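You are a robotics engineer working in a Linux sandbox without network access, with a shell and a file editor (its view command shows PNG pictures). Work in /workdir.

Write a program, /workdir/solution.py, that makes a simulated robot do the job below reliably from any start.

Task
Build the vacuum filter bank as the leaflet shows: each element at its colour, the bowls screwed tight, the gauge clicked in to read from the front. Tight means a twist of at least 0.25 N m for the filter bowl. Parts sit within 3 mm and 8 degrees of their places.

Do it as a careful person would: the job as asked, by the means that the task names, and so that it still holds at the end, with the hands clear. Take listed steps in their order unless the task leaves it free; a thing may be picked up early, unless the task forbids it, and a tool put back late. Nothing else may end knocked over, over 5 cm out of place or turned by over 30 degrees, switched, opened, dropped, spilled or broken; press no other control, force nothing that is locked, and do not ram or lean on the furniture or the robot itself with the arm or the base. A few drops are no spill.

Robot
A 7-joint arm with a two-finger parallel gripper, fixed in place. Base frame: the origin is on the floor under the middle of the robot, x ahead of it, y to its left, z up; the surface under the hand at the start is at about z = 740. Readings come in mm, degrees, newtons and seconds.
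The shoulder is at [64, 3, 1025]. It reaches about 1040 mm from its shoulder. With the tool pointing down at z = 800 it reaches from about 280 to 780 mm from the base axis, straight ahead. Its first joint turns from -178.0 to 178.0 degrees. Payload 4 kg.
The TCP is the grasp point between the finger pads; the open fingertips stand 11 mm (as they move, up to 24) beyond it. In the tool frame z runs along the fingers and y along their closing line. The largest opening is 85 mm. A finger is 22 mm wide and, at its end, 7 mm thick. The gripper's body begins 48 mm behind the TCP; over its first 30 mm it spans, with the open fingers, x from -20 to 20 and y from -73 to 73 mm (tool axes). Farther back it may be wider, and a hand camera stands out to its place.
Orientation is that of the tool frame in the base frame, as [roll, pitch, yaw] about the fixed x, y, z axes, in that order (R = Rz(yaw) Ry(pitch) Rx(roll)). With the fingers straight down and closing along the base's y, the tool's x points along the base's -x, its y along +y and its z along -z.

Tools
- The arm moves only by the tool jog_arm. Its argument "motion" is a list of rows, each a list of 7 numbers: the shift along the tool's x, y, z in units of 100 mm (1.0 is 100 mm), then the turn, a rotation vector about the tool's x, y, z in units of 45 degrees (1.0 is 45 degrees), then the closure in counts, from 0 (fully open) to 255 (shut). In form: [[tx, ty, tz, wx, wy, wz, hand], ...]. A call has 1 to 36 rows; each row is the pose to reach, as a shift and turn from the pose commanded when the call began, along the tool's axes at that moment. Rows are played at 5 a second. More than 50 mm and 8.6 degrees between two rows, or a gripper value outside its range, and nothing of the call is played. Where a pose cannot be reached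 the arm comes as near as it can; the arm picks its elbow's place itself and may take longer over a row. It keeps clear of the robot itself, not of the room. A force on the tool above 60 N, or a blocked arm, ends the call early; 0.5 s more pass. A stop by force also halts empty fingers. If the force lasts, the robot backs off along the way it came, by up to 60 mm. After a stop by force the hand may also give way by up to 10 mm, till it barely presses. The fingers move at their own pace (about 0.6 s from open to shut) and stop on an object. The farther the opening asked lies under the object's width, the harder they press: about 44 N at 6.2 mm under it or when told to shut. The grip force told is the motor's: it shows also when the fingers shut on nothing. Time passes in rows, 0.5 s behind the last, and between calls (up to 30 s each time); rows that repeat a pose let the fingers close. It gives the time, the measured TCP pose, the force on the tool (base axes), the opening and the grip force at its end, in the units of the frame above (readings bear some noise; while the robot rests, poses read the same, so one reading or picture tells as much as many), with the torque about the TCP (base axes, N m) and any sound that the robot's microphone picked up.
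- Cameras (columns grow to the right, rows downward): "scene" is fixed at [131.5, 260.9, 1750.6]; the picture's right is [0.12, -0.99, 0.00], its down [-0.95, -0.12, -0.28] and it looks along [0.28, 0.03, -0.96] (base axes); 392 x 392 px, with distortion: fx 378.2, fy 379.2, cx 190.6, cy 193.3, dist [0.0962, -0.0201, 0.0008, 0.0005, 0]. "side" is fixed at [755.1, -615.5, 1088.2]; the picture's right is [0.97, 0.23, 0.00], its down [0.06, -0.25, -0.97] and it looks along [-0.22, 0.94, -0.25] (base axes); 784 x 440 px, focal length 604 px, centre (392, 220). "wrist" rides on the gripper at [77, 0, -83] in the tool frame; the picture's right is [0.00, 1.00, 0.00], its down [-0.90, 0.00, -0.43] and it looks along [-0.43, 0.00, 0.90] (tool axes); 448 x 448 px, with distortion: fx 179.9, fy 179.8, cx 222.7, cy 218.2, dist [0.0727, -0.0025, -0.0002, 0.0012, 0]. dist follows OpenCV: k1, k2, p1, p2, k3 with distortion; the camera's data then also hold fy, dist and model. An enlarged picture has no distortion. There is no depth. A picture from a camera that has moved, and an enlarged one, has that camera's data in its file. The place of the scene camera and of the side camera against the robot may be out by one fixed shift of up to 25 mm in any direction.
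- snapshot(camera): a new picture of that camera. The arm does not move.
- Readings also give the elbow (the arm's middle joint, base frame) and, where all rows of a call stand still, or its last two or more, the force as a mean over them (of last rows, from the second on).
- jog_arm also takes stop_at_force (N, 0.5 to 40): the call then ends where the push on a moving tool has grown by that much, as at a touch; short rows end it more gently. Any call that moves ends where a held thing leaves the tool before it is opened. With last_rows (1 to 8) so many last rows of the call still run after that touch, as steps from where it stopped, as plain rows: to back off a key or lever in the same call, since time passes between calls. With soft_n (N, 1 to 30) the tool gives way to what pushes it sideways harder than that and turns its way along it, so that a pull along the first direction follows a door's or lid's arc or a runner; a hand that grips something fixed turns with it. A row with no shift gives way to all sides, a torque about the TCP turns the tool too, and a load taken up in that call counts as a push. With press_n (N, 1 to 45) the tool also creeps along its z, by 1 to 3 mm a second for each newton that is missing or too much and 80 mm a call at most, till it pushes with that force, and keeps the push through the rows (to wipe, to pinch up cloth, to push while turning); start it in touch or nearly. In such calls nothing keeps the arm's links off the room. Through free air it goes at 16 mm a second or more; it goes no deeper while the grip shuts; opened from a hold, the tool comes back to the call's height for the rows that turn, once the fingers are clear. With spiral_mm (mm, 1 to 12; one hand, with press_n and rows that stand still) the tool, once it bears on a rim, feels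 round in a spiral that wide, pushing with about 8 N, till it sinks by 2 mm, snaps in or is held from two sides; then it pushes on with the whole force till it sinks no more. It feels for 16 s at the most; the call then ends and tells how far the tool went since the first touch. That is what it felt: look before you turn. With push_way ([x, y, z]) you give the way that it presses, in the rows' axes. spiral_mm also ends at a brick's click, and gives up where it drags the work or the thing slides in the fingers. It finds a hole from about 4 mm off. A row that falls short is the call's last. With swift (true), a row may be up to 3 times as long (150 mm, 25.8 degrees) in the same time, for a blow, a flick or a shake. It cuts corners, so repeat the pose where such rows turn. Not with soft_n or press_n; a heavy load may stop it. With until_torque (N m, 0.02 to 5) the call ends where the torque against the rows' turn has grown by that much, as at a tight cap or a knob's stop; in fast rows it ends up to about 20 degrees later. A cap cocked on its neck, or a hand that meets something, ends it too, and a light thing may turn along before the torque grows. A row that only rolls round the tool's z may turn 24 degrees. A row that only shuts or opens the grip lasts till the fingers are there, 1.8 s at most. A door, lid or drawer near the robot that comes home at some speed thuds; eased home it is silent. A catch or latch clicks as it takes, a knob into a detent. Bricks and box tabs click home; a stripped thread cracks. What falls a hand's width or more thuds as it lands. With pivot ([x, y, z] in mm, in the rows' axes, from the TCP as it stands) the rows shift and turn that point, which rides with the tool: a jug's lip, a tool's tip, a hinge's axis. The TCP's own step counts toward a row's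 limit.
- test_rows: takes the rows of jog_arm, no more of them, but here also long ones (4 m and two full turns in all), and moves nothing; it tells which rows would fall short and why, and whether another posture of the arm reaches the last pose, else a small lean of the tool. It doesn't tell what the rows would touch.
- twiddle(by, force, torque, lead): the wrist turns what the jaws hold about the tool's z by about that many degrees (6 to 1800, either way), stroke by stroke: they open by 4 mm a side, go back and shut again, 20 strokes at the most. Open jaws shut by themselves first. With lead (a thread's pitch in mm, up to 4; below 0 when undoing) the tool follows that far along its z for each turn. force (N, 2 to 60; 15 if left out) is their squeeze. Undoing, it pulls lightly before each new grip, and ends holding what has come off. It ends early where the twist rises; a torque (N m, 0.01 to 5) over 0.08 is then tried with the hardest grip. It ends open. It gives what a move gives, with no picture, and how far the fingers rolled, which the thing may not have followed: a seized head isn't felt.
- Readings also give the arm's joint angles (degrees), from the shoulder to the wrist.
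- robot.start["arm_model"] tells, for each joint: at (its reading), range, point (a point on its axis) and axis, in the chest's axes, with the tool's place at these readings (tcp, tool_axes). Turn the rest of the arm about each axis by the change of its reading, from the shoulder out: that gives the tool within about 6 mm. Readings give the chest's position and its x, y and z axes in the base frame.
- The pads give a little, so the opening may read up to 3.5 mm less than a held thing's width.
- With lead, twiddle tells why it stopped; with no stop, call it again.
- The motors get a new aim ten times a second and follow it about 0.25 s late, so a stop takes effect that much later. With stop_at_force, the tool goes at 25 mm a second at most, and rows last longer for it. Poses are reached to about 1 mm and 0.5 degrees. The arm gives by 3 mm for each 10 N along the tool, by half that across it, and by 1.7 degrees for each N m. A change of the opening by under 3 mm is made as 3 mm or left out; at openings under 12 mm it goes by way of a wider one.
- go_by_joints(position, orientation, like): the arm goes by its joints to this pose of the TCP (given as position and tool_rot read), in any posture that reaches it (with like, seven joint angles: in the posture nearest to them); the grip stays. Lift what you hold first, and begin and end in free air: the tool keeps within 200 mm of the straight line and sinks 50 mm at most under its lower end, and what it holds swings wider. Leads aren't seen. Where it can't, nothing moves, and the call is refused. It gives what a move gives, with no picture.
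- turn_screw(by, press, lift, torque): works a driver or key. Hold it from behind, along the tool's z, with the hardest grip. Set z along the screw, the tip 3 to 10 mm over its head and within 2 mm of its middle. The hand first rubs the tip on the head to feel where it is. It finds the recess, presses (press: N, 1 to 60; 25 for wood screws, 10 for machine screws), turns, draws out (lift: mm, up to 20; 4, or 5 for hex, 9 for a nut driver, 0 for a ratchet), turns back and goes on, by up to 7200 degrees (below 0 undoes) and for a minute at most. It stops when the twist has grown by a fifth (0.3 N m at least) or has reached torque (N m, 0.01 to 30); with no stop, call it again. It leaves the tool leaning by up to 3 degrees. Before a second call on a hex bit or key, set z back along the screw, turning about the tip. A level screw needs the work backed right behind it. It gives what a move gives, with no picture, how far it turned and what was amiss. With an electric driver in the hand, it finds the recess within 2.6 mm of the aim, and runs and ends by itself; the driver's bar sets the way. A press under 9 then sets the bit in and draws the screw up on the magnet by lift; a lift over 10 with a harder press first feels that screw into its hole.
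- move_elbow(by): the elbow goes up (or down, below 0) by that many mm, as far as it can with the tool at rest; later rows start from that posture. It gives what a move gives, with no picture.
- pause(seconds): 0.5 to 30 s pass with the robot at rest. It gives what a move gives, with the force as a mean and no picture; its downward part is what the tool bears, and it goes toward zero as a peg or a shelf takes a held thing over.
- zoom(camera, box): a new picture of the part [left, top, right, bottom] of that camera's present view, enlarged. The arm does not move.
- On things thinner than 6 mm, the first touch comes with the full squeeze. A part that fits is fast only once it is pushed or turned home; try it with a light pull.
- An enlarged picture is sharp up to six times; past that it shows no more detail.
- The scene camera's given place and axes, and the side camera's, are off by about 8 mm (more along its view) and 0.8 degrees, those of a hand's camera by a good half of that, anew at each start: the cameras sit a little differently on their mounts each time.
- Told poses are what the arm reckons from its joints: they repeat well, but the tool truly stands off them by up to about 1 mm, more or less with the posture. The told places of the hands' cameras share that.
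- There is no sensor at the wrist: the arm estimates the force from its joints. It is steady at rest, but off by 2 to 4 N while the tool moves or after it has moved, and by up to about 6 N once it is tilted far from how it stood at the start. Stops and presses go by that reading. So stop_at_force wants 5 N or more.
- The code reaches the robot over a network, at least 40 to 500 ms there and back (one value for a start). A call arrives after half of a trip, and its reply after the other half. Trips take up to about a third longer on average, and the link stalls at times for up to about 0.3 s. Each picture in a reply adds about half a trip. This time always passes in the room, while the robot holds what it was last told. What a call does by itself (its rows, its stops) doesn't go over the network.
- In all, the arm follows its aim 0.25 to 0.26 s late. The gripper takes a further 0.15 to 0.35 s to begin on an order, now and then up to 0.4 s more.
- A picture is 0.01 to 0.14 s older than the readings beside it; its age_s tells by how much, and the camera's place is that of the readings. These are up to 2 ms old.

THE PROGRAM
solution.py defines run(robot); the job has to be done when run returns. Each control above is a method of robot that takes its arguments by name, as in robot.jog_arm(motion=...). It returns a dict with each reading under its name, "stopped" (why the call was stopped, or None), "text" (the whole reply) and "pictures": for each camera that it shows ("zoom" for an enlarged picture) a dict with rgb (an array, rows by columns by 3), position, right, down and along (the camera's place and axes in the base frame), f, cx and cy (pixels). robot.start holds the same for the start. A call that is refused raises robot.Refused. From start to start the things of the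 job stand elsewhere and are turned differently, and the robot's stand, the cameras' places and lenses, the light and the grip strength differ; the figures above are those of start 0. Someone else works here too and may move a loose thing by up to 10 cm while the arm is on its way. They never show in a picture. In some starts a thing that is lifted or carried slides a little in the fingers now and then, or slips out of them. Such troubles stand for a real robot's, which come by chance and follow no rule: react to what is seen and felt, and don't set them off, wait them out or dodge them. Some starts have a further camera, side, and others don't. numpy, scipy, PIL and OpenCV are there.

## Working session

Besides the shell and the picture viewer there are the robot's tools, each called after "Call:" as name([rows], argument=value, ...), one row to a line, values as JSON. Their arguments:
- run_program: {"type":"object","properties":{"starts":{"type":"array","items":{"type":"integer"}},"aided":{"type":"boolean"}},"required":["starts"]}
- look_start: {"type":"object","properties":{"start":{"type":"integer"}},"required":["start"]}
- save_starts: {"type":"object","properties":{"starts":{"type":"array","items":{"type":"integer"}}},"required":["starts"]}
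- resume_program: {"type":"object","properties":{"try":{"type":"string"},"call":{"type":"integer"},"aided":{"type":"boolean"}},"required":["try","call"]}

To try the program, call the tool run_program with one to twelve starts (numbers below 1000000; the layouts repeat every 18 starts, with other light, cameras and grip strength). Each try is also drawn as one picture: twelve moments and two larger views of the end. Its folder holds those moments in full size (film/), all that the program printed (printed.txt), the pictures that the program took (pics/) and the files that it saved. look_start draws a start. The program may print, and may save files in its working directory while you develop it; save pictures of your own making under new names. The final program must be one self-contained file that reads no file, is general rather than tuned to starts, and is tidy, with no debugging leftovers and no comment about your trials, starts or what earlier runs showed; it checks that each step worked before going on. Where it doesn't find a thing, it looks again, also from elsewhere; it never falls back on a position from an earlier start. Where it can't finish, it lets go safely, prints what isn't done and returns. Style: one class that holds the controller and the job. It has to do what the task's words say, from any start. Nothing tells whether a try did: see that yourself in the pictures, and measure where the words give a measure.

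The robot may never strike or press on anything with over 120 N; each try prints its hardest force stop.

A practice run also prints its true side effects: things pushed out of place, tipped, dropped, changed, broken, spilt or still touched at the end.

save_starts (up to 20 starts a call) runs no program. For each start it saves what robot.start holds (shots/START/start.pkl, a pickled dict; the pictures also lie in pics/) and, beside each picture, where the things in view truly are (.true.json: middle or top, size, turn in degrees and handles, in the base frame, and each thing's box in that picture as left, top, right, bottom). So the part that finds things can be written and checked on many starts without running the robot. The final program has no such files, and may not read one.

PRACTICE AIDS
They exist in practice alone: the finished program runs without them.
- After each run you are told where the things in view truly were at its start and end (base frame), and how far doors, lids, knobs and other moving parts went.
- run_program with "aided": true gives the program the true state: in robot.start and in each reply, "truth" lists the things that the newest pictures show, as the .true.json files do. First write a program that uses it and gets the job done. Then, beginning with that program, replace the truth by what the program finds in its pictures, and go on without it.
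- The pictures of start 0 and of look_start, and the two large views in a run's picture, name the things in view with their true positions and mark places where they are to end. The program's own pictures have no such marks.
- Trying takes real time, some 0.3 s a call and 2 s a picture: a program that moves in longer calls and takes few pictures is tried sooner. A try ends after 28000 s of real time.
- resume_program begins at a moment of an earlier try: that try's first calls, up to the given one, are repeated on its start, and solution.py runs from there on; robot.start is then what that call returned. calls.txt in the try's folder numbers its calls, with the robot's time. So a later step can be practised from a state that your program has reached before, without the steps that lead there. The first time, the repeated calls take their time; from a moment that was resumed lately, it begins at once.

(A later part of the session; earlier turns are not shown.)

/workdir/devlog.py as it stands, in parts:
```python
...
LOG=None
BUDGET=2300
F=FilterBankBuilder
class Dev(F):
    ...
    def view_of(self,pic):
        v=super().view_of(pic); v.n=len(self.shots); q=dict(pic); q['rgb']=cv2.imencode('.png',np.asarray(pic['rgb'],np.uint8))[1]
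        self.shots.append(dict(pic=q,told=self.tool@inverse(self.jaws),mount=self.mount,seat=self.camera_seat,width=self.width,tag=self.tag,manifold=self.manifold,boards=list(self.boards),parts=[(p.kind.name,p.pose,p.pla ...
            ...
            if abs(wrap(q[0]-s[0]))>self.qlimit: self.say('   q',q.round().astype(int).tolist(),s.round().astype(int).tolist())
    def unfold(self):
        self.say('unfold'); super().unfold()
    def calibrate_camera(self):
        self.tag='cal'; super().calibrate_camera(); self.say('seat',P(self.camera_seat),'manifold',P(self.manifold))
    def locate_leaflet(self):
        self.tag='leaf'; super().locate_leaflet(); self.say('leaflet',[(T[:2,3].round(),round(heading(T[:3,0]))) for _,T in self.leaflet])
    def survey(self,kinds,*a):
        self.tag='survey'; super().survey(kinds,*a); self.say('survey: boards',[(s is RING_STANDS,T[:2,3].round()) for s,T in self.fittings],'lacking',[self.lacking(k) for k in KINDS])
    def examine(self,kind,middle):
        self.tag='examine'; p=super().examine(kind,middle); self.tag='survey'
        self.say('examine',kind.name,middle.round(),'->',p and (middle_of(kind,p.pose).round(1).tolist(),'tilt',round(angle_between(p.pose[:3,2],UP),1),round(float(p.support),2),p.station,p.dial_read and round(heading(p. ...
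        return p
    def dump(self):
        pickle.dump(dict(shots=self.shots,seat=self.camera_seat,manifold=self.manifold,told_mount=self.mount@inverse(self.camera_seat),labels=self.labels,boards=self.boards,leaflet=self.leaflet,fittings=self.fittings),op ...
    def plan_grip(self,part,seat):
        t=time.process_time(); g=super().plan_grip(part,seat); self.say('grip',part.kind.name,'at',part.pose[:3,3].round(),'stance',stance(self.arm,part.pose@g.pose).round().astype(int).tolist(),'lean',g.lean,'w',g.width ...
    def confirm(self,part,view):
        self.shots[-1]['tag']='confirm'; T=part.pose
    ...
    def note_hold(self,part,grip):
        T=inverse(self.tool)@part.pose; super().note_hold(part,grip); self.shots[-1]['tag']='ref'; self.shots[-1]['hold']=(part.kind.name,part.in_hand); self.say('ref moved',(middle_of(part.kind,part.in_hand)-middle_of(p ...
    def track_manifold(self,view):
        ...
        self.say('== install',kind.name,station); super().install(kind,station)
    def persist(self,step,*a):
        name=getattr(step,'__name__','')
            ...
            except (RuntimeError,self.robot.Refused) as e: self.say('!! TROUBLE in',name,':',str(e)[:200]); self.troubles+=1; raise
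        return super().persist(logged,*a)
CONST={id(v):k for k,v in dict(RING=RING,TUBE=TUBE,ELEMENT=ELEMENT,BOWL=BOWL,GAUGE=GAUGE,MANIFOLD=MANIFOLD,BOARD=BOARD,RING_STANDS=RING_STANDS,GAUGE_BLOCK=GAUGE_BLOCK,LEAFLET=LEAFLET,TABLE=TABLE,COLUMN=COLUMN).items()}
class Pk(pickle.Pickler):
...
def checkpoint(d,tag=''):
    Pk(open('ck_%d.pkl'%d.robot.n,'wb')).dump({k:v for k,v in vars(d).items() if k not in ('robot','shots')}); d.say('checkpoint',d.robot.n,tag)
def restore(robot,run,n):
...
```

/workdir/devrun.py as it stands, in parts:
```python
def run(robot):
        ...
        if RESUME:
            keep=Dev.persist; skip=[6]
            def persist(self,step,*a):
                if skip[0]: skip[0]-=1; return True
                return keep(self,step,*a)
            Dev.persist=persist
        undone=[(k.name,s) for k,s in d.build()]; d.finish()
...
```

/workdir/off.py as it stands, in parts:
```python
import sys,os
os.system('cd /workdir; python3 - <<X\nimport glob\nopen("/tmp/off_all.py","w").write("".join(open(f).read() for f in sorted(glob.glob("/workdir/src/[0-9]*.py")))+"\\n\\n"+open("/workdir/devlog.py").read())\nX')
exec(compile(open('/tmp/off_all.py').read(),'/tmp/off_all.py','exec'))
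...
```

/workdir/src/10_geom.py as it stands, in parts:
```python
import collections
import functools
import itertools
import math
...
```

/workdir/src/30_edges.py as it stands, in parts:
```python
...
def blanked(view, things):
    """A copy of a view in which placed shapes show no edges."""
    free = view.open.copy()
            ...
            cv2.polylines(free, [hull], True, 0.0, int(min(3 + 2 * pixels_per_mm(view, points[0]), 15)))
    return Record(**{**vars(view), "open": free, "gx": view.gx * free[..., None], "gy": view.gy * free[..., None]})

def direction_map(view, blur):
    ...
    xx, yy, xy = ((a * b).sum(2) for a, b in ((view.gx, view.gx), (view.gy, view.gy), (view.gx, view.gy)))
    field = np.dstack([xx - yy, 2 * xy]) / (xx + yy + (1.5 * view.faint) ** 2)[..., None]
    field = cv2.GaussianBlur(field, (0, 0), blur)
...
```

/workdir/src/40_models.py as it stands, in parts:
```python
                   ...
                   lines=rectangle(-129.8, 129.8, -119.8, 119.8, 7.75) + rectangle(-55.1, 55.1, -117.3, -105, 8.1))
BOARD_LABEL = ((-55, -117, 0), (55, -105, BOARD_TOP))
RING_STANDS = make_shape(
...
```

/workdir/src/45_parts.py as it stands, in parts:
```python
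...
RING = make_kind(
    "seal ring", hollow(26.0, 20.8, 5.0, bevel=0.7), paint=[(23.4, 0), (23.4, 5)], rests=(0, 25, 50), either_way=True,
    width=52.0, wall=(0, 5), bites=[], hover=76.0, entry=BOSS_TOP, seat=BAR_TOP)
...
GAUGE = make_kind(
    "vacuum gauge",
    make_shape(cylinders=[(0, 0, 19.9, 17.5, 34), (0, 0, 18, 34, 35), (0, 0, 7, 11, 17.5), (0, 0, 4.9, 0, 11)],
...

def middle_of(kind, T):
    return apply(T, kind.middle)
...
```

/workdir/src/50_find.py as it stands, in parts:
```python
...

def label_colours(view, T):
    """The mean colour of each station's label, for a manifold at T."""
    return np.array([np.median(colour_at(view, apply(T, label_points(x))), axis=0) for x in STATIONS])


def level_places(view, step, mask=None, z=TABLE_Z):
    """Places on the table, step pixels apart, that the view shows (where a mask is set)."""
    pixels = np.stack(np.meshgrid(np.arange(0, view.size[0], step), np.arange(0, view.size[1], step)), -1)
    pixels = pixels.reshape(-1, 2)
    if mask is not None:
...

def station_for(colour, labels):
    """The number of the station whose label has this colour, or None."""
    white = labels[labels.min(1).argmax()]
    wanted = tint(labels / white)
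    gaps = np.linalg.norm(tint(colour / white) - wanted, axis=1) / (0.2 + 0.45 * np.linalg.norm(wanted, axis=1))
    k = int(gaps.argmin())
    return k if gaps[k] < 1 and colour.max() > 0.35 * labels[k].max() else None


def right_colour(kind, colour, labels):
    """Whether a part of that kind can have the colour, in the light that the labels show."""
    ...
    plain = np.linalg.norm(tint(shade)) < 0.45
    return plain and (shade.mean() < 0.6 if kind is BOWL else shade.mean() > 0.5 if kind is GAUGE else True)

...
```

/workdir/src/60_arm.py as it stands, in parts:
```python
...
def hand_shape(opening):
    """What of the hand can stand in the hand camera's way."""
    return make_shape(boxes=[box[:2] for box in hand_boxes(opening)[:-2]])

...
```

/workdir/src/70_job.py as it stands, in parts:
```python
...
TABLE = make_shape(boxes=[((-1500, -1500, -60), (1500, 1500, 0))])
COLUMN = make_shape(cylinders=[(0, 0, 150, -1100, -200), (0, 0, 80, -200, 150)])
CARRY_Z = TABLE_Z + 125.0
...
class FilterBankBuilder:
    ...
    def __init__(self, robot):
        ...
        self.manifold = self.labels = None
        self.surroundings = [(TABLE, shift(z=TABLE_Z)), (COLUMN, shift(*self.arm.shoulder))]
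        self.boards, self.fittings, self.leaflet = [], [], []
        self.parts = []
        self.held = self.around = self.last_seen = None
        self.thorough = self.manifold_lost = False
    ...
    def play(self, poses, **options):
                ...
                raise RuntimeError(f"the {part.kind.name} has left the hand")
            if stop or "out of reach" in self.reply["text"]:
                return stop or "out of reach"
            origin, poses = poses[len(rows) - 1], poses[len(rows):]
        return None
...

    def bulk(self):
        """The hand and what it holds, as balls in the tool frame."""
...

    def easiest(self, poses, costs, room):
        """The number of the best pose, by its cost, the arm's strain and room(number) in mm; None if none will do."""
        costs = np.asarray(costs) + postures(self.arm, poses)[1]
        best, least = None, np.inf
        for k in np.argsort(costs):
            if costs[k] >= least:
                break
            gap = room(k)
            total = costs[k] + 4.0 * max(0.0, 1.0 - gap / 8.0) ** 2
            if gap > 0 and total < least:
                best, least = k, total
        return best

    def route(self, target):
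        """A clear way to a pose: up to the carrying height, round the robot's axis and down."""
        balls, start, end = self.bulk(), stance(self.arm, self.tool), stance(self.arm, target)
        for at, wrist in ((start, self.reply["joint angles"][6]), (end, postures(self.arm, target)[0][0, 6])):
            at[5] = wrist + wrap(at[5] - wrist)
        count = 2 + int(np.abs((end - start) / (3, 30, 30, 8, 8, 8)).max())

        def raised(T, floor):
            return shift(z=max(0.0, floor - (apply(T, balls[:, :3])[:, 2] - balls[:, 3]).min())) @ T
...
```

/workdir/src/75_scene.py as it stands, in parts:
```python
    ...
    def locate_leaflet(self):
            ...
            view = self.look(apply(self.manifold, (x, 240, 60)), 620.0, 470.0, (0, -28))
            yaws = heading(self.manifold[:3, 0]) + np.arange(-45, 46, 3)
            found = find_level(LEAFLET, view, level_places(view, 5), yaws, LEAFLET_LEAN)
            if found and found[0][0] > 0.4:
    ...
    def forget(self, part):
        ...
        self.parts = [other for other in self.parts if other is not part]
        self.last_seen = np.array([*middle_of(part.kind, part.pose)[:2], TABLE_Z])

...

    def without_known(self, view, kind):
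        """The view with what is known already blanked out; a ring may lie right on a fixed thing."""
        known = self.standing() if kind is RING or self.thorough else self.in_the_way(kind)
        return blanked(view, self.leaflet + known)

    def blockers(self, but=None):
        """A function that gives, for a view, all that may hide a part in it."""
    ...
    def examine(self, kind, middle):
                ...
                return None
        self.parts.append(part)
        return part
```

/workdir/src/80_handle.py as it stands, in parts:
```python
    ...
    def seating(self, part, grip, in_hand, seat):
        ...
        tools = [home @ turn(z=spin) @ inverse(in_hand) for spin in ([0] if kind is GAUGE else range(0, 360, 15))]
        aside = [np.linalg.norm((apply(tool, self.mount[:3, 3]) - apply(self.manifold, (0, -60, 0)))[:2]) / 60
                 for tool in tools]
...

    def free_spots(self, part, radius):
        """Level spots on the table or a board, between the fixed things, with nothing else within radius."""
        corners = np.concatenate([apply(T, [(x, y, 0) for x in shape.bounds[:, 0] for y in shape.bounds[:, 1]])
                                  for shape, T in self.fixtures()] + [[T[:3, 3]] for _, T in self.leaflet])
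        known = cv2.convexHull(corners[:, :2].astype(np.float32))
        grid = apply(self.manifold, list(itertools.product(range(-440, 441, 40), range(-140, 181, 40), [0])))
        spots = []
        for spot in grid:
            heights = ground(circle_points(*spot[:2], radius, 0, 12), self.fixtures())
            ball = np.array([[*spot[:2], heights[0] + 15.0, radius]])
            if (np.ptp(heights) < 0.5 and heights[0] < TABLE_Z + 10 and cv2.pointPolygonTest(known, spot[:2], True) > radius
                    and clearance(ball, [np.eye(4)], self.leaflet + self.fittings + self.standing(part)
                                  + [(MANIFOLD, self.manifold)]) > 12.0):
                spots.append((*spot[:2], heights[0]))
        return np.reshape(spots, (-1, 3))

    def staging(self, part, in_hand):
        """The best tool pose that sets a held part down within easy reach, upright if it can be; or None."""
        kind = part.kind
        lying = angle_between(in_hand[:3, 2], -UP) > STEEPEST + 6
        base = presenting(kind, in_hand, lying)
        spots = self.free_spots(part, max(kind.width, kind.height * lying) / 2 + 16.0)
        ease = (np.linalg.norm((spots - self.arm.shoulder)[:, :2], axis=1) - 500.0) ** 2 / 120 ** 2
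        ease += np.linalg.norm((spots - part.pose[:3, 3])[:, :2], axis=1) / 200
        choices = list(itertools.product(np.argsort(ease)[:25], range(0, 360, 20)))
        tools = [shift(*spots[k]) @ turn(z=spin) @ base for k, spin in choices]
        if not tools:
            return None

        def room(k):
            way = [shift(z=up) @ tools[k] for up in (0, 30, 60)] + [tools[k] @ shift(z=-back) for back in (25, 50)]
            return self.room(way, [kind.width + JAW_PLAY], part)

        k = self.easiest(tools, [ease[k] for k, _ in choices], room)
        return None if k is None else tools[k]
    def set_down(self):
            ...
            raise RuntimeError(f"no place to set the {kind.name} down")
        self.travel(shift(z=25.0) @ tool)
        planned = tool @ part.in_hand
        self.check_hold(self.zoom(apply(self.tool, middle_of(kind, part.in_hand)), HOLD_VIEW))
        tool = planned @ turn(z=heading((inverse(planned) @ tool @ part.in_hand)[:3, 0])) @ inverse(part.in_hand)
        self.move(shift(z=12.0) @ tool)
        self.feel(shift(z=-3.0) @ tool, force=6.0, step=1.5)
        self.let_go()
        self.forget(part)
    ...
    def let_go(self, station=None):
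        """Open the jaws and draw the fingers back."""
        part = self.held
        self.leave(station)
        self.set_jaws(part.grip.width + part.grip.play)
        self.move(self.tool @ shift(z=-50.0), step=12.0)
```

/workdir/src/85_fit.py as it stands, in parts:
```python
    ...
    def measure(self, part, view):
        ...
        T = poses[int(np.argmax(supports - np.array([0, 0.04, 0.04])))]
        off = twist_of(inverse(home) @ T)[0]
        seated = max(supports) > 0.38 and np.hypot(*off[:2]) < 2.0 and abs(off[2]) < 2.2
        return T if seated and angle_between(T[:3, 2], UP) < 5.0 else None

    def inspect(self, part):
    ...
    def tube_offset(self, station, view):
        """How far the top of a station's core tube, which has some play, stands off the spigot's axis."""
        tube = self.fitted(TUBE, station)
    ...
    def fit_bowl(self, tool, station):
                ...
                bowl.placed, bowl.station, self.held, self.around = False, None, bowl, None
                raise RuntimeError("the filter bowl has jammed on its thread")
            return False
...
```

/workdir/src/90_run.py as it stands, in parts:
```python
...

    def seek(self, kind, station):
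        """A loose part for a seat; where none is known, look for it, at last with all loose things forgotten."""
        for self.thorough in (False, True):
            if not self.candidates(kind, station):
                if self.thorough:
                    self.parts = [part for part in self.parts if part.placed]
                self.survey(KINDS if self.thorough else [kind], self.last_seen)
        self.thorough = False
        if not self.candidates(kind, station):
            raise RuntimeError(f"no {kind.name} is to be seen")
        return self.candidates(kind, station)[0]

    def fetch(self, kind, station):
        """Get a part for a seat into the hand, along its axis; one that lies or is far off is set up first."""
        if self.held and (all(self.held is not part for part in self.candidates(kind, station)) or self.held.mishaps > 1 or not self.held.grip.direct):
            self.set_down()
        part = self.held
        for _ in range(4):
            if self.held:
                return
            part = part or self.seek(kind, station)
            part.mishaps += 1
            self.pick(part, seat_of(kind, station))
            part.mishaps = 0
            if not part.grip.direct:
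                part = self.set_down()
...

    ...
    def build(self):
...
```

View /workdir/v/a.png

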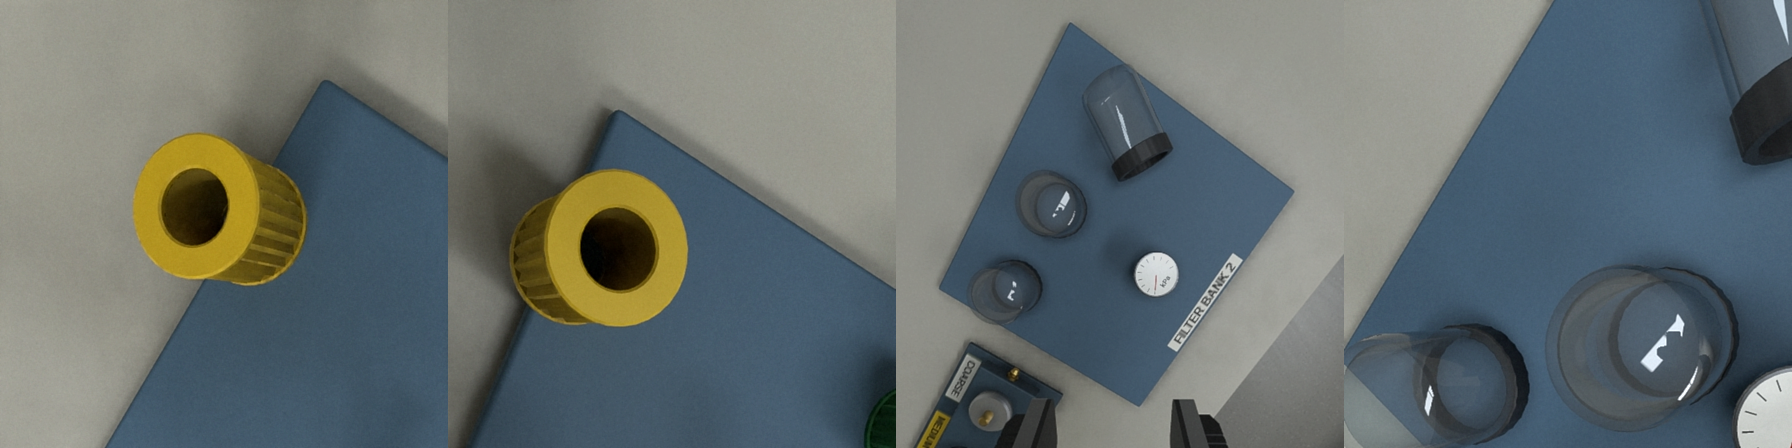

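```bash
cd /workdir && cp -r src /tmp/src_040 && cat > /tmp/e.py <<'X'
exec(open('/workdir/ed.py').read())
sub('30','''    return Record(**{**vars(view), "open": free, "gx": view.gx * free[..., None], "gy": view.gy * free[..., None]})''',
'''    return Record(**{**vars(view), "open": free})''')
sub('30','"""A copy of a view in which placed shapes show no edges."""','"""A copy of a view in which the places of these shapes are left out."""')
sub('30','''field = np.dstack([xx - yy, 2 * xy]) / (xx + yy + (1.5 * view.faint) ** 2)[..., None]''',
'''field = np.dstack([xx - yy, 2 * xy]) * (view.open / (xx + yy + (1.5 * view.faint) ** 2))[..., None]''')
sub('40','''BOARD_LABEL =''','''BOARD_RIM = make_shape(boxes=[((x0, y0, 0), (x1, y1, BOARD_TOP)) for (x0, y0, _), (x1, y1, _) in rectangle(-130, 130, -120, 120, 0)])
BOARD_LABEL =''')
sub('60','hand_boxes(opening)[:-2]','hand_boxes(opening)[:-3]')
method('50','label_colours','''
def label_colours(view, T):
    """The colour of each station's label, for a manifold at T."""
    eye, colours = apply(inverse(T), view.camera[:3, 3]), []
    for points in map(label_points, STATIONS):
        hidden = hidden_by(MANIFOLD, points, eye)
        colours.append(np.median(colour_at(view, apply(T, points if hidden.all() else points[~hidden])), axis=0))
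    return np.array(colours)
''')
method('50','station_for','''
def station_for(colour, labels):
    """The number of the station whose label has this colour, or a paler one of its hue; None if there is none."""
    white = labels[labels.min(1).argmax()]
    wanted, shown = tint(labels / white), tint(colour / white)
    wanted *= np.clip(wanted @ shown / ((wanted ** 2).sum(1) + 1e-6), 1.0, 3.0)[:, None]
    gaps = np.linalg.norm(shown - wanted, axis=1) / (0.25 + 0.4 * np.linalg.norm(wanted, axis=1))
    k = int(gaps.argmin())
    return k if gaps[k] < 1 and colour.max() > 0.3 * labels[k].max() else None
''')
sub('50','(shade.mean() < 0.6 if kind is BOWL else shade.mean() > 0.5 if kind is GAUGE else True)','(shade.mean() < 0.9 if kind is BOWL else shade.mean() > 0.3 if kind is GAUGE else True)')
method('75','without_known','''
    def without_known(self, view, kind):
        """The view with what is known already left out; a ring may lie right on a fixed thing."""
        known = self.standing() if kind is RING or self.thorough else self.in_the_way(kind)
        return blanked(view, [view.hand] + [(BOARD_RIM, T) for _, T in self.boards] + self.leaflet + known)
''')
X
python3 /tmp/e.py; cat > evs.py <<'X'
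# survey evaluation: first-round views; everything but one part is known
exec(open('/workdir/rep.py').read())
KT={'seal ring':RING,'core tube':TUBE,'filter bowl':BOWL,'vacuum gauge':GAUGE}
for R in sys.argv[1:]:
    D,V=load(R); s=int(R.split('start')[1])
    ns=[v.n if hasattr(v,'n') else k for k,v in enumerate(V) if v.tag=='survey'][:3]
    last=next(k for k,v in enumerate(V) if v.tag=='confirm')
    b=fake(D,V,last); allp=list(b.parts)
    out=[]
    for kind in KINDS:
        b.parts=[p for p in allp if KINDS.index(p.kind)<KINDS.index(kind)]
        S=sorted([x for n in ns for x in find_parts(kind,b.without_known(V[n],kind),b.fixtures(),b.labels)],key=lambda x:-x[0])
        tr=[np.array(t['centre']) for t in things(s) if KT.get(t['name'],ELEMENT if 'element' in t['name'] else None) is kind]
        def best(S,c): return max([x for x,T in S if np.linalg.norm((middle_of(kind,T)-c)[:2])<14]+[0])
        def false(S): return [round(x,2) for x,T in S if all(np.linalg.norm((middle_of(kind,T)-c)[:2])>0.4*kind.width+14 for c in tr)][:3]
        b.parts=allp
        S2=sorted([x for n in ns for x in find_parts(kind,b.without_known(V[n],kind),b.fixtures(),b.labels)],key=lambda x:-x[0])
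        print(R,kind.name[-7:],'true',[round(best(S,c),2) for c in tr],'false',false(S),'left',[(round(x,2),middle_of(kind,T)[:2].round().astype(int).tolist()) for x,T in S2[:2] if x>.25],flush=True)
X
(python3 evs.py 040_start7 040_start1 040_start3 040_start5 > /tmp/o1 &  python3 evs.py 040_start6 040_start10 040_start16 040_start0 > /tmp/o2; wait; cat /tmp/o1 /tmp/o2)
```

```text
040_start7 al ring true [0.8, 0.81, 0.76] false [] left []
040_start7 re tube true [0, 0.67, 0.82] false [0.45, 0.39, 0.39] left [(0.45, [326, 162]), (0.4, [160, 625])]
040_start7 element true [0.81, 0.75, 0.83] false [0.53, 0.44, 0.43] left [(0.53, [340, 141]), (0.37, [324, 156])]
040_start7 er bowl true [0.51, 0.7, 0.55] false [0.41, 0.34, 0.32] left [(0.41, [297, 176]), (0.34, [336, 138])]
040_start6 al ring true [0.69, 0.69, 0.69] false [] left []
040_start6 re tube true [0.57, 0.74, 0.71] false [0.56, 0.42, 0.36] left [(0.56, [366, 120]), (0.32, [340, 141])]
040_start6 element true [0.8, 0.71, 0.66] false [0.62, 0.42, 0.39] left [(0.62, [359, 119]), (0.45, [497, -23])]
040_start6 er bowl true [0.51, 0.51, 0.51] false [0.44, 0.39, 0.38] left [(0.39, [299, 171]), (0.38, [339, 132])]
040_start6 m gauge true [0.64] false [0.35, 0.34, 0.3] left [(0.39, [666, 16]), (0.36, [663, 24])]
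040_start10 al ring true [0.84, 0.82, 0.83] false [] left []
040_start10 re tube true [0.71, 0.69, 0] false [0.66, 0.48, 0.41] left [(0.66, [245, -113]), (0.48, [245, -63])]
040_start10 element true [0.88, 0.86, 0.88] false [0.68, 0.45, 0.45] left [(0.68, [239, -109]), (0.51, [240, -67])]
040_start10 er bowl true [0.56, 0.57, 0.58] false [0.4, 0.28, 0.27] left [(0.4, [234, -66]), (0.31, [492, -476])]
040_start10 m gauge true [0.66] false [0.43, 0.37, 0.33] left [(0.43, [236, -70]), (0.37, [237, -88])]
040_start16 al ring true [0.78, 0.82, 0.79] false [] left []
040_start16 re tube true [0.71, 0, 0] false [0.51, 0.46, 0.35] left [(0.51, [243, -130]), (0.46, [243, -80])]
040_start16 element true [0.76, 0.67, 0.81] false [0.61, 0.42, 0.41] left [(0.61, [238, -83]), (0.27, [435, 10])]
040_start16 er bowl true [0.52, 0.54, 0.47] false [0.51, 0.32, 0.27] left [(0.51, [234, -70]), (0.32, [235, 303])]
040_start16 m gauge true [0.59] false [0.36, 0.28, 0.25] left [(0.36, [236, -122]), (0.28, [554, 161])]
040_start0 al ring true [0.83, 0.83, 0.78] false [] left []
040_start0 re tube true [0.73, 0.77, 0.81] false [0.61, 0.52, 0.51] left [(0.73, [108, 364]), (0.61, [729, 45])]
040_start0 element true [0.85, 0.75, 0.86] false [0.55, 0.44, 0.44] left [(0.86, [251, 577]), (0.85, [324, 494])]
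040_start0 er bowl true [0.63, 0.68, 0.65] false [0.32, 0.28, 0.28] left [(0.68, [734, 31]), (0.65, [810, -42])]
040_start0 m gauge true [0.6] false [0.47, 0.45, 0.4] left [(0.6, [669, -38]), (0.53, [668, -39])]
```

```bash
cd /workdir && python3 evs.py 040_start7 2>&1 | tail -3; echo rc $?; free -m; python3 show.py 040_start10 3 10r 11r 12r 13r
```

```text
040_start7 element true [0.81, 0.75, 0.83] false [0.53, 0.44, 0.43] left [(0.53, [340, 141]), (0.37, [324, 156])]
040_start7 er bowl true [0.51, 0.7, 0.55] false [0.41, 0.34, 0.32] left [(0.41, [297, 176]), (0.34, [336, 138])]
040_start7 m gauge true [0.4] false [0.34, 0.33, 0.29] left [(0.4, [708, 65]), (0.34, [325, 152])]
rc 0
               total        used        free      shared  buff/cache   available
Mem:            3984         345        3541          13         318        3639
Swap:              0           0           0
```

View /workdir/v/a.png

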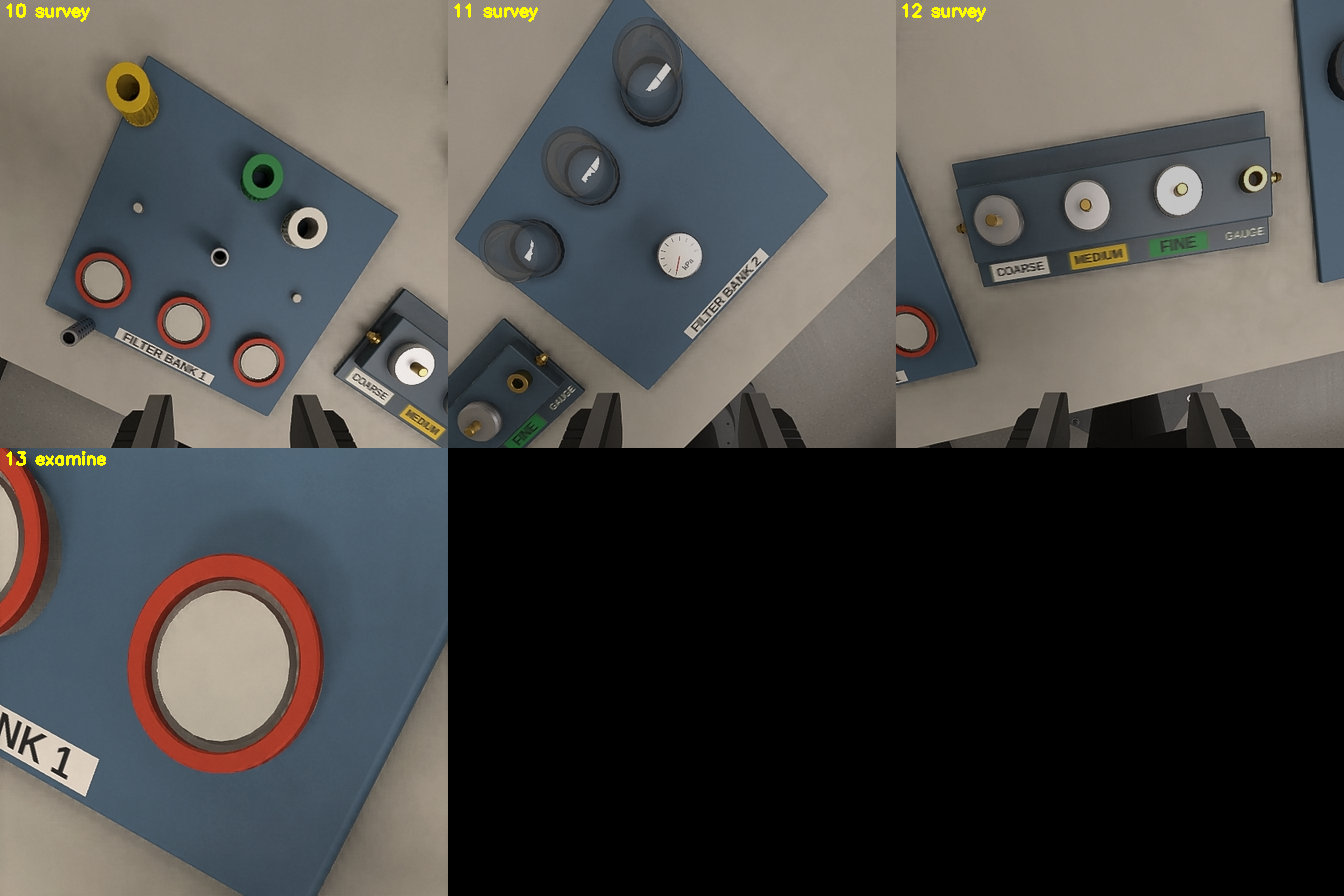

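```bash
cd /workdir && cat > t2.py <<'X'
exec(open('/workdir/dev.py').read())
KN={k.name:k for k in (RING,TUBE,ELEMENT,BOWL,GAUGE)}
class Lazy:
    def __init__(s,D): s.D=D; s.c={}; s.tags=[x['tag'] for x in D['shots']]
    def __len__(s): return len(s.tags)
    def __getitem__(s,n):
        if isinstance(n,slice): return [s[k] for k in range(*n.indices(len(s)))]
        if n not in s.c:
            if len(s.c)>25: s.c.pop(next(iter(s.c)))
            D=s.D; x=D['shots'][n]; pic=dict(x['pic'])
            if np.ndim(pic['rgb'])<3: pic['rgb']=cv2.imdecode(pic['rgb'],1)
            v=make_view(pic,told_camera(pic)@D['seat']); v.told=told_camera(pic); v.tag=x['tag']; v.tool=v.camera@inverse(x['mount']) if n>8 else v.told@inverse(D['told_mount']); v.hand=(hand_shape(x['width']),v.tool); v.shot=x; v.n=n; s.c[n]=v
        return s.c[n]
def load(R):
    if not R.startswith('runs'): R=glob.glob('/workdir/runs/'+R)[-1]
    D=pickle.load(open(R+'/shots.pkl','rb'))
    D['fittings']=[(RING_STANDS if len(s.cylinders)>2 else GAUGE_BLOCK,T) for s,T in D.get('fittings',[])]
    return D,Lazy(D)
X
sed -i "s/ns=\[v.n if hasattr(v,'n') else k for k,v in enumerate(V) if v.tag=='survey'\]\[:3\]/ns=[k for k,t in enumerate(V.tags) if t=='survey'][:3]/; s/last=next(k for k,v in enumerate(V) if v.tag=='confirm')/last=V.tags.index('confirm')/" evs.py
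cat > /tmp/g.py <<'X'
exec(open('/workdir/rep.py').read())
D,V=load('040_start10'); b=fake(D,V,V.tags.index('confirm')); b.parts=[p for p in b.parts if p.kind is RING]
v=b.without_known(V[10],TUBE)
S=find_parts(TUBE,v,b.fixtures(),b.labels)
for s,T in S: print(round(s,2),middle_of(TUBE,T).round(),round(angle_between(T[:3,2],UP)))
t=[t for t in things(10) if 'tube' in t['name']]; print([x['centre'] for x in t])
T=shift(*t[0]['centre'])@shift(z=-25); print(edge_support(TUBE.shape,T,v,[v.hand]),edge_support(TUBE.shape,T,V[10],[v.hand]))
f=np.abs(direction_map(v,1.2)[1:-1,1:-1])
save('v/a.png',[overlay(V[10],[(TUBE.shape,T)],2),cv2.resize(np.dstack([np.clip(f*300,0,255),v.open*80+np.clip(f*170,0,170),np.clip(f*300,0,255)]).astype(np.uint8),None,fx=2,fy=2)],2)
X
python3 /tmp/g.py
```

```text
0.71 [328. 306. 765.] 0
0.7 [330. 304. 771.] 0
0.69 [457. 220. 772.] 0
0.41 [511. 169. 775.] 0
0.26 [460. 235. 756.] 90
0.21 [547. 361. 748.] 92
0.2 [528. 193. 755.] 86
0.14 [398. 151. 756.] 89
[[330.0, 304.0, 773.0], [456.0, 220.0, 773.0], [630.0, 66.0, 765.0]]
0.5055257188196477 0.49524446033313807
```

```bash
cd /workdir && cat > /tmp/e.py <<'X'
exec(open('/workdir/ed.py').read())
sub('70','''COLUMN = make_shape(cylinders=[(0, 0, 150, -1100, -200), (0, 0, 80, -200, 150)])''',
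'''COLUMN_AND_MAST = make_shape(cylinders=[(0, 0, 150, -1100, -200), (0, 0, 80, -200, 150), (-110, 170, 90, -300, 900)])''')
sub('70','(COLUMN, shift','(COLUMN_AND_MAST, shift')
sub('devlog.py','COLUMN=COLUMN','COLUMN_AND_MAST=COLUMN_AND_MAST')
sub('70','''        self.parts = []
''','''        self.parts, self.unreached = [], []
''')
sub('70','''            if stop or "out of reach" in self.reply["text"]:
                return stop or "out of reach"
''','''            if "out of reach" in self.reply["text"]:
                self.unreached.append(poses[-1])
                return "out of reach"
            if stop:
                return stop
''')
method('70','easiest','''
    def easiest(self, poses, costs, room):
        """The number of the best pose, by its cost, the arm's strain and room(number) in mm; None if none will do.

        Poses like one that the arm has failed to reach come last.
        """
        poses = np.asarray(poses).reshape(-1, 4, 4)
        costs = np.asarray(costs) + postures(self.arm, poses)[1]
        for T in self.unreached:
            alike = np.einsum("nij,ij->n", poses[:, :3, :3], T[:3, :3]) > 1 + 2 * math.cos(math.radians(28))
            costs += 8.0 * (alike & (np.linalg.norm(poses[:, :3, 3] - T[:3, 3], axis=1) < 100.0))
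        best, least = None, np.inf
        for k in np.argsort(costs):
            if costs[k] >= least:
                break
            gap = room(k)
            total = costs[k] + 4.0 * max(0.0, 1.0 - gap / 8.0) ** 2
            if gap > 0 and total < least:
                best, least = k, total
        return best
''')
method('70','unfold','''
    def unfold(self):
        """Rise, and bring the arm into its easiest posture with the hand camera on the far side."""
        self.play(pace([self.tool, within_reach(self.arm, shift(z=max(SAFE_Z - self.tool[2, 3], 1.0)) @ self.tool)], 35.0))
        for bearing in np.clip(stance(self.arm, self.tool)[0], -70.0, 70.0) * np.array([1.0, 0.5, 0.0]):
            target = stance_pose(self.arm, bearing, 420.0, SAFE_Z)
            with contextlib.suppress(self.robot.Refused):
                self.note(self.robot.go_by_joints(position=target[:3, 3].tolist(), orientation=[180.0, 0.0, float(bearing)],
                                                  like=postures(self.arm, target)[0][0].tolist()))
                return
''')
sub('10','import collections\n','import collections\nimport contextlib\n')
sub('70','''    def bulk(self):''','''    def site(self):
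        """The manifold's pose, turned so that y points away from the robot whichever way round it stands."""
        return max((self.manifold @ turn(z=yaw) for yaw in range(0, 360, 90)),
                   key=lambda T: T[:3, 1] @ (T[:3, 3] - self.arm.shoulder))

    def bulk(self):''')
method('75','locate_leaflet','''
    def locate_leaflet(self):
        """Find the leaflet, which stands tall enough to be in the hand's way."""
        site, found = self.site(), [(0.4, None)]
        for x in (0, -250, 250):
            view = self.look(apply(site, (x, 240, 60)), 620.0, 470.0, (0, -28))
            yaws = heading(site[:3, 0]) + np.arange(-45, 46, 3)
            found += find_level(LEAFLET, view, level_places(view, 5), yaws, LEAFLET_LEAN)
            support, T = max(found, key=lambda result: result[0])
            self.leaflet = [] if T is None else [(LEAFLET, T)]
            if support > 0.55:
                return support
''')
sub('75','yaws = heading(self.manifold[:3, 0]) + np.arange(-45, 46, 3)\n        for support, T in find_level(BOARD','yaws = heading(self.site()[:3, 0]) + np.arange(-45, 46, 3)\n        for support, T in find_level(BOARD')
method('75','survey','''
    def survey(self):
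        """Look over the table till no part is lacking, first where one has gone astray."""
        rounds = [apply(self.site(), [(x, y, 0) for x, y in spots]) for spots in SURVEY_SPOTS]
        if self.astray is not None:
            rounds, self.astray = [[self.astray]] + rounds, None
        for spots in rounds:
            if not any(map(self.lacking, KINDS)):
                return
            views = []
            for spot in spots:
                self.persist(lambda: views.append(self.look(spot, 440.0, 380.0, (0, -8))), tries=2)
            for view in views:
                if len(self.boards) < 2:
                    self.note_board(view)
            tried = {kind.name: [] for kind in KINDS}
            for (least, most), kind in itertools.product(((0.42, 7), (0.3, 2)), KINDS):
                self.collect(kind, views, least, most, tried[kind.name])
''')
method('75','collect','''
    def collect(self, kind, views, least, most, tried):
        """Examine up to so many sightings of a kind in wide views, the likeliest first, till none of it is lacking."""
        if not self.lacking(kind):
            return
        sightings = [(support - 0.35 * self.off_table(T), middle_of(kind, T)) for view in views for support, T in
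                     find_parts(kind, self.without_known(view, kind), self.fixtures(), self.labels)]
        for support, middle in sorted(sightings, key=lambda sighting: -sighting[0]):
            taken = tried + [middle_of(part.kind, part.pose) for part in self.parts if not part.placed]
            if support < least or not self.lacking(kind) or not most:
                break
            if all(np.linalg.norm((middle - other)[:2]) > 0.4 * kind.width + 8 for other in taken):
                tried.append(middle)
                most -= 1
                self.persist(self.examine, kind, middle, tries=2)

    def off_table(self, T):
        """Whether a place is so far in front of the boards that the table may have ended."""
        return bool(self.boards) and all((inverse(board) @ T)[1, 3] < -170.0 for _, board in self.boards)
''')
sub('75','self.last_seen = np.array','self.astray = np.array')
sub('70','self.last_seen = None','self.astray = None')
sub('75','''        self.parts.append(part)
        return part
''','''        for station in [station for other, station in self.open_seats() if other is kind and kind not in (BOWL, GAUGE)]:
            if part.station in (None, station) and at_home(self.manifold @ seat_of(kind, station), T):
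                part.placed, part.station = True, station
        self.parts.append(part)
        return part
''')
sub('45','''def middle_of(kind, T):''','''def at_home(home, T):
    """Whether a part at T sits in the seat that is at home."""
    off = twist_of(inverse(home) @ T)[0]
    return np.hypot(*off[:2]) < 2.0 and abs(off[2]) < 2.2 and angle_between(T[:3, 2], UP) < 5.0


def middle_of(kind, T):''')
sub('85','''        off = twist_of(inverse(home) @ T)[0]
        seated = max(supports) > 0.38 and np.hypot(*off[:2]) < 2.0 and abs(off[2]) < 2.2
        return T if seated and angle_between(T[:3, 2], UP) < 5.0 else None
''','''        return T if max(supports) > 0.38 and at_home(home, T) else None
''')
sub('80','apply(self.manifold, (0, -60, 0))','apply(self.site(), (0, -60, 0))')
method('90','seek','''
    def seek(self, kind, station):
        """A loose part for a seat, or None if it turns out to be filled.

        What has gone astray is looked for first; if that does not help, all loose things are looked for anew.
        """
        if self.astray is not None or not self.candidates(kind, station):
            self.survey()
        if not self.candidates(kind, station) and not self.fitted(kind, station):
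            self.parts, self.boards, self.fittings = [part for part in self.parts if part.placed], [], []
            self.thorough = True
            self.survey()
            self.thorough = False
        if self.fitted(kind, station):
            return None
        if not self.candidates(kind, station):
            raise RuntimeError(f"no {kind.name} is to be seen")
        return self.candidates(kind, station)[0]
''')
method('90','fetch','''
    def fetch(self, kind, station):
        """Get a part for a seat into the hand, along its axis; one that lies or is far off is set up first."""
        part = self.held
        if part and (part.mishaps > 1 or not part.grip.direct or not any(part is p for p in self.candidates(kind, station))):
            self.set_down()
        part = self.held
        for _ in range(4):
            part = part or self.seek(kind, station)
            if self.held or not part:
                return
            part.mishaps += 1
            self.pick(part, seat_of(kind, station))
            part.mishaps = 0
            if not part.grip.direct:
                part = self.set_down()
        if not self.held:
            raise RuntimeError(f"the {kind.name} does not come to stand within reach")
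''')
sub('90','''        part = self.held
        part.mishaps += 1
        fitter''','''        part = self.held
        if not part:
            return
        part.mishaps += 1
        fitter''')
method('90','persist','''
    def persist(self, step, *arguments, tries=1):
        """Try a step; each time it fails, say why and get ready to try again.  Tells whether it worked."""
        for _ in range(tries):
            try:
                step(*arguments)
                return True
            except (RuntimeError, self.robot.Refused) as trouble:
                print(f"trouble: {trouble}")
            try:
                self.recover()
            except (RuntimeError, self.robot.Refused) as trouble:
                print(f"trouble in backing off: {trouble}")
        return False
''')
sub('90','if not any(self.persist(step) for _ in range(3)):','if not self.persist(step, tries=3):')
sub('90','self.persist(self.survey, KINDS)','self.survey()')
X
python3 /tmp/e.py
```

```text
(no output)
```

```bash
cd /workdir && cat > /tmp/e.py <<'X'
exec(open('/workdir/ed.py').read())
method('80','free_spots','''
    def free_spots(self, part, radius):
        """Level spots in easy reach, among the fixed things, with room for a part and the fingers; the best first."""
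        corners = np.concatenate([apply(T, [(x, y, 0) for x in shape.bounds[:, 0] for y in shape.bounds[:, 1]])
                                  for shape, T in self.fixtures()] + [[T[:3, 3]] for _, T in self.leaflet])
        known = cv2.convexHull(corners[:, :2].astype(np.float32))
        spots = apply(self.site(), list(itertools.product(range(-465, 466, 15), range(-165, 181, 15), [0])))
        rims = spots[:, None] + circle_points(0, 0, radius + 8.0, 0, 12)
        heights = ground(rims.reshape(-1, 3), self.fixtures()).reshape(len(spots), -1)
        spots[:, 2], reach = heights[:, 0], np.linalg.norm((spots - self.arm.shoulder)[:, :2], axis=1)
        gaps = np.min([shape_distance(shape, apply(inverse(T), spots + 6.0 * UP)) - radius + 20.0 * (things is self.fittings)
                       for things in (self.fittings, self.leaflet + self.standing(part) + [(MANIFOLD, self.manifold)])
                       for shape, T in things], axis=0)
        free = (np.ptp(heights, axis=1) < 0.5) & (spots[:, 2] < TABLE_Z + 10) & (np.abs(reach - 500) < 165) & (gaps > 28)
        costs = ((reach - 500) / 120) ** 2 + 40.0 / gaps.clip(1, 60) + np.linalg.norm(spots - part.pose[:3, 3], axis=1) / 250
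        chosen = []
        for k in np.flatnonzero(free)[np.argsort(costs[free])]:
            if (len(chosen) < 25 and cv2.pointPolygonTest(known, spots[k, :2], True) > radius / 2
                    and all(np.linalg.norm(spots[k] - spot) > 35.0 for spot, _ in chosen)
                    and all(np.linalg.norm((spots[k] - spot)[:2]) > 70.0 for spot in self.crowded)):
                chosen.append((spots[k], costs[k]))
        return chosen
''')
method('80','staging','''
    def staging(self, part, in_hand):
        """The best tool pose that sets a held part down within easy reach, upright if it can be; or None."""
        kind = part.kind
        lying = angle_between(in_hand[:3, 2], -UP) > STEEPEST + 6
        base = presenting(kind, in_hand, lying)
        choices = list(itertools.product(self.free_spots(part, max(kind.width, kind.height * lying) / 2), range(0, 360, 20)))
        tools = [shift(*spot) @ turn(z=spin) @ base for (spot, _), spin in choices]
        if not tools:
            return None

        def room(k):
            way = [shift(z=up) @ tools[k] for up in (0, 30, 60)] + [tools[k] @ shift(z=-back) for back in (25, 50)]
            return self.room(way, [kind.width + JAW_PLAY], part)

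        k = self.easiest(tools, [cost for (_, cost), _ in choices], room)
        return None if k is None else tools[k]
''')
sub('80','''        self.travel(shift(z=25.0) @ tool)
''','''        self.travel(shift(z=75.0) @ tool)
''')
sub('80','''        self.move(shift(z=12.0) @ tool)
        self.feel(shift(z=-3.0) @ tool, force=6.0, step=1.5)
''','''        self.move(shift(z=72.0) @ tool)
        if self.feel(shift(z=9.0) @ tool, step=5.0):
            self.crowded.append(planned[:3, 3])
            raise RuntimeError(f"something is in the way of setting the {kind.name} down")
        self.feel(shift(z=-4.0) @ tool, force=6.0, step=1.5)
''')
sub('70','self.parts, self.unreached = [], []','self.parts, self.unreached, self.crowded = [], [], []')
sub('devlog.py','''    def survey(self,kinds,*a):
        self.tag='survey'; super().survey(kinds,*a);''','''    def survey(self):
        self.tag='survey'; super().survey();''')
sub('devlog.py',"super().locate_leaflet(); self.say('leaflet',","s=super().locate_leaflet(); self.say('leaflet',s,")
sub('devlog.py','def persist(self,step,*a):','def persist(self,step,*a,**k):')
sub('devlog.py','return super().persist(logged,*a)','return super().persist(logged,*a,**k)')
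sub('devlog.py',"self.say('ref moved',","self.say('ref moved',round(edge_support(part.kind.shape,self.last.tool@part.in_hand,self.last,self.blockers(part)(self.last),.5),2),")
sub('devlog.py',"v=super().view_of(pic);","v=self.last=super().view_of(pic);")
sub('devlog.py',"not in ('robot','shots')","not in ('robot','shots','last')")
sub('devlog.py',"round(float(p.support),2),p.station,","round(float(p.support),2),p.station,p.placed,")
sub('devrun.py','''            keep=Dev.persist; skip=[6]
            def persist(self,step,*a):
                if skip[0]: skip[0]-=1; return True
                return keep(self,step,*a)
''','''            keep=Dev.persist; skip=[5]
            def persist(self,step,*a,**k):
                if skip[0]: skip[0]-=1; return True
                return keep(self,step,*a,**k)
''')
sub('devlog.py','BUDGET=2300','BUDGET=1900')
X
python3 /tmp/e.py; cat > plan.py <<'X'
# plan every part of every layout from the truth (boards guessed from the ring row / bowls)
exec(open('/workdir/rep.py').read())
def truth_builder(s):
    b=FilterBankBuilder(Record(start=start(s),Refused=Exception)); th=things(s)
    m=next(t for t in th if 'manifold' in t['name']); b.manifold=shift(*m['centre'][:2],740)@turn(z=m['yaw'])
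    yaw=-45 if m['centre'][1]>150 else -90
    rings=np.array([t['centre'] for t in th if 'ring' in t['name']]); A=shift(*rings.mean(0)[:2],740)@turn(z=yaw)@shift(y=66)
    B=A@shift(x=600 if yaw==-45 else 620)
    bs=[t for t in th if 'board' in t['name'] and np.linalg.norm(np.array(t['centre'][:2])-A[:2,3])>200]
    if bs: B=shift(*bs[0]['centre'][:2],740)@turn(z=yaw)
    b.boards=[(BOARD,A),(BOARD,B)]; b.fittings=[(RING_STANDS,A),(GAUGE_BLOCK,B)]
    b.leaflet=[(LEAFLET,shift(*m['centre'][:2],740)@turn(z=yaw)@shift(y=225)@LEAFLET_LEAN)]
    KT={'seal ring':RING,'core tube':TUBE,'filter bowl':BOWL,'vacuum gauge':GAUGE}
    for t in th:
        k=KT.get(t['name'],ELEMENT if 'element' in t['name'] else None)
        if k: b.parts.append(Record(kind=k,pose=shift(*t['centre'])@turn(z=t['yaw'])@turn(y=t['tilt'])@shift(*-k.middle),placed=False,station=None,support=.7,dial_read=t['tilt']<30,mishaps=0))
    return b
if __name__=='__main__':
  for s in map(int,sys.argv[1:]):
    b=truth_builder(s)
    for kind in KINDS:
        for i,p in enumerate(sorted([p for p in b.parts if p.kind is kind],key=lambda p:p.pose[2,2]<.99)):
            st=3 if kind is GAUGE else i; t=time.time()
            try:
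                g=b.plan_grip(p,seat_of(kind,st))
                if not g.direct:
                    ih=facing_hand(kind,inverse(g.pose)); tool=b.staging(p,ih); was=stance(b.arm,p.pose@g.pose).round()
                    p.pose=tool@ih; p.dial_read=True; g2=b.plan_grip(p,seat_of(kind,st))
                    print(s,kind.name,'from',was,'lean',g.lean,'to site',apply(inverse(b.site()),p.pose[:3,3]).round(),stance(b.arm,tool).round(),'then',g2.direct,'%.1fs'%(time.time()-t),flush=True); g=g2
                if b.seating(p,g,facing_hand(kind,inverse(g.pose)),seat_of(kind,st)) is None: print(s,kind.name,st,'NO SEATING')
            except RuntimeError as e: print(s,kind.name,p.pose[:3,3].round(),'FAIL',e,'%.1fs'%(time.time()-t))
            p.pose=b.manifold@seat_of(kind,st); p.placed=True; p.station=st
X
(python3 plan.py 0 1 2 3 4 5 6 7 8 > /tmp/o1 2>&1 &  python3 plan.py 9 10 11 12 13 14 15 16 17 > /tmp/o2 2>&1; wait; cat /tmp/o1 /tmp/o2)
```

```text
0 filter bowl from [  3. 685. 785.  -1.   1.  35.] lean 90 to site [203. -71.  34.] [  4. 574. 786.   0.   0.  -4.] then False 0.3s
0 filter bowl 1 NO SEATING
0 filter bowl from [ -4. 740. 783.  25. -18.  53.] lean 60 to site [225. -75.   8.] [   1.  535.  801.   59.  -11. -101.] then True 0.3s
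1 filter bowl from [-52. 727. 807.   0. -15.   1.] lean 15 to site [225.  30.   8.] [-47. 567. 807.   7. -13.  27.] then True 0.3s
2 filter bowl from [ 12. 596. 784.  31.  -4. -97.] lean 60 to site [210.  90.   8.] [ 21. 556. 795.  59.  10.  99.] then True 0.7s
2 vacuum gauge from [ 11. 543. 779.   5.  19. -15.] lean 30 to site [225.  45.   8.] [ 19. 516. 785. -29.  -6. -79.] then True 0.6s
3 filter bowl from [ 11. 709. 807.  -6. -14. -24.] lean 15 to site [210. -60.   8.] [ 11. 562. 807.  -8. -13. -31.] then True 0.4s
3 filter bowl from [  6. 762. 807.  -1. -15.  -4.] lean 15 to site [210. -60.   8.] [ 11. 562. 807.  -8. -13. -31.] then True 0.2s
3 filter bowl from [ 16. 692. 785.  -9. -11. -38.] lean 105 to site [197.  -1.  34.] [ 16. 652. 786.   1. -15.   4.] then False 0.2s
4 core tube from [  74.  747.  770.   13.   -7. -119.] lean 75 to site [-360.   -0.    8.] [ 83. 595. 786. -74.  -9. -83.] then True 9.1s
4 filter element from [ 83. 742. 788.  -1. -13.  15.] lean 30 to site [-270.    0.    8.] [ 73. 553. 791.  28. -12.  67.] then True 0.2s
4 filter bowl from [  22.  576.  781.   26.  -38. -146.] lean 45 to site [225.  15.   8.] [ 21. 586. 804.  44.   7.  99.] then True 1.7s
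5 filter element from [ 79. 825. 783.   2. -30.   4.] lean 30 to site [-285.  -30.    8.] [ 74. 557. 791.  27. -12.  66.] then True 0.2s
5 filter bowl from [ 24. 617. 783. -24. -20. 130.] lean 60 to site [225.  75.   8.] [ 22. 596. 801. -59.  -8. -82.] then True 0.1s
5 vacuum gauge from [ 14. 552. 785. -10.  14.  36.] lean 75 to site [420. -30.   8.] [ -2. 599. 779.  74. -11.  82.] then True 0.4s
6 filter element from [ 72. 758. 784.  -0. -15.  -1.] lean 15 to site [-285.    0.    8.] [ 63. 579. 792.  -6. -14. -23.] then True 0.2s
6 filter bowl from [  3. 738. 807.   0. -15.   1.] lean 15 to site [210. -15.   8.] [ 11. 539. 807.  -8. -13. -31.] then True 0.1s
7 core tube from [ 81. 630. 771.  -7. -13. 152.] lean 75 to site [-420.  -60.    8.] [ 81. 577. 774. -74. -12. -81.] then True 3.7s
7 filter bowl from [  4. 744. 807.  -0. -15.  -1.] lean 15 to site [210. -60.   8.] [ 11. 544. 807.  -8. -13. -31.] then True 0.1s
7 vacuum gauge from [  5. 657. 780.   1.   1. -47.] lean 90 to site [203. -76.  28.] [ 11. 555. 781.   0.   0.   9.] then False 0.2s
7 vacuum gauge 3 NO SEATING
8 filter bowl from [-25. 443. 784.  -9. -14. 148.] lean 75 to site [225.  45.   8.] [-23. 510. 798. -74.   9. -97.] then True 0.1s
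9 core tube from [ 38. 229. 790.   3.  30.  -5.] lean 30 to site [-210.  150.    0.] [  2. 507. 790. -18.  24.  38.] then True 0.7s
9 filter bowl from [-57. 704. 785.   7. -12.  28.] lean 105 to site [191.   6.  34.] [-51. 554. 786. -11. -10. -49.] then False 0.3s
12 core tube from [ 63. 786. 791.  -1. -15.  -4.] lean 15 to site [-150.  105.    0.] [ 57. 555. 791.  -9. -12. -37.] then True 0.7s
13 filter element from [ 79. 760. 792.   1. -15.   3.] lean 15 to site [-270.  -75.    8.] [ 72. 599. 792.  -3. -15. -12.] then True 0.4s
13 filter bowl from [ 12. 711. 807.   1. -15.   5.] lean 15 to site [ 225. -105.    8.] [ 21. 534. 807. -10. -11. -41.] then True 0.3s
14 core tube from [  71.  675.  770.   14.   -6. -114.] lean 75 to site [-360.    0.    8.] [ 78. 513. 786. -74.  10. -98.] then True 2.3s
14 filter bowl from [  1. 706. 807.  -0. -15.  -1.] lean 15 to site [210. -75.   8.] [  8. 531. 807. -11. -10. -48.] then True 0.1s
14 filter bowl from [  6. 650. 785.  -0.   1.   8.] lean 90 to site [207. -59.  34.] [ 10. 590. 786.   0.   0.  10.] then False 0.2s
15 filter bowl from [  8. 666. 785.  -1.   0.  63.] lean 90 to site [222. -44.  34.] [ 19. 550. 786.   0.   0.   1.] then False 0.2s
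17 core tube from [  6. 245. 791.  -0.  15.   0.] lean 15 to site [-90. 120.   0.] [  5. 506. 791.   1.  15.  -5.] then True 0.4s
17 filter bowl from [-39. 588. 785.  -5.  15.  18.] lean 75 to site [285.  30.   8.] [-36. 547. 798. -75.  -8. -84.] then True 0.2s
```

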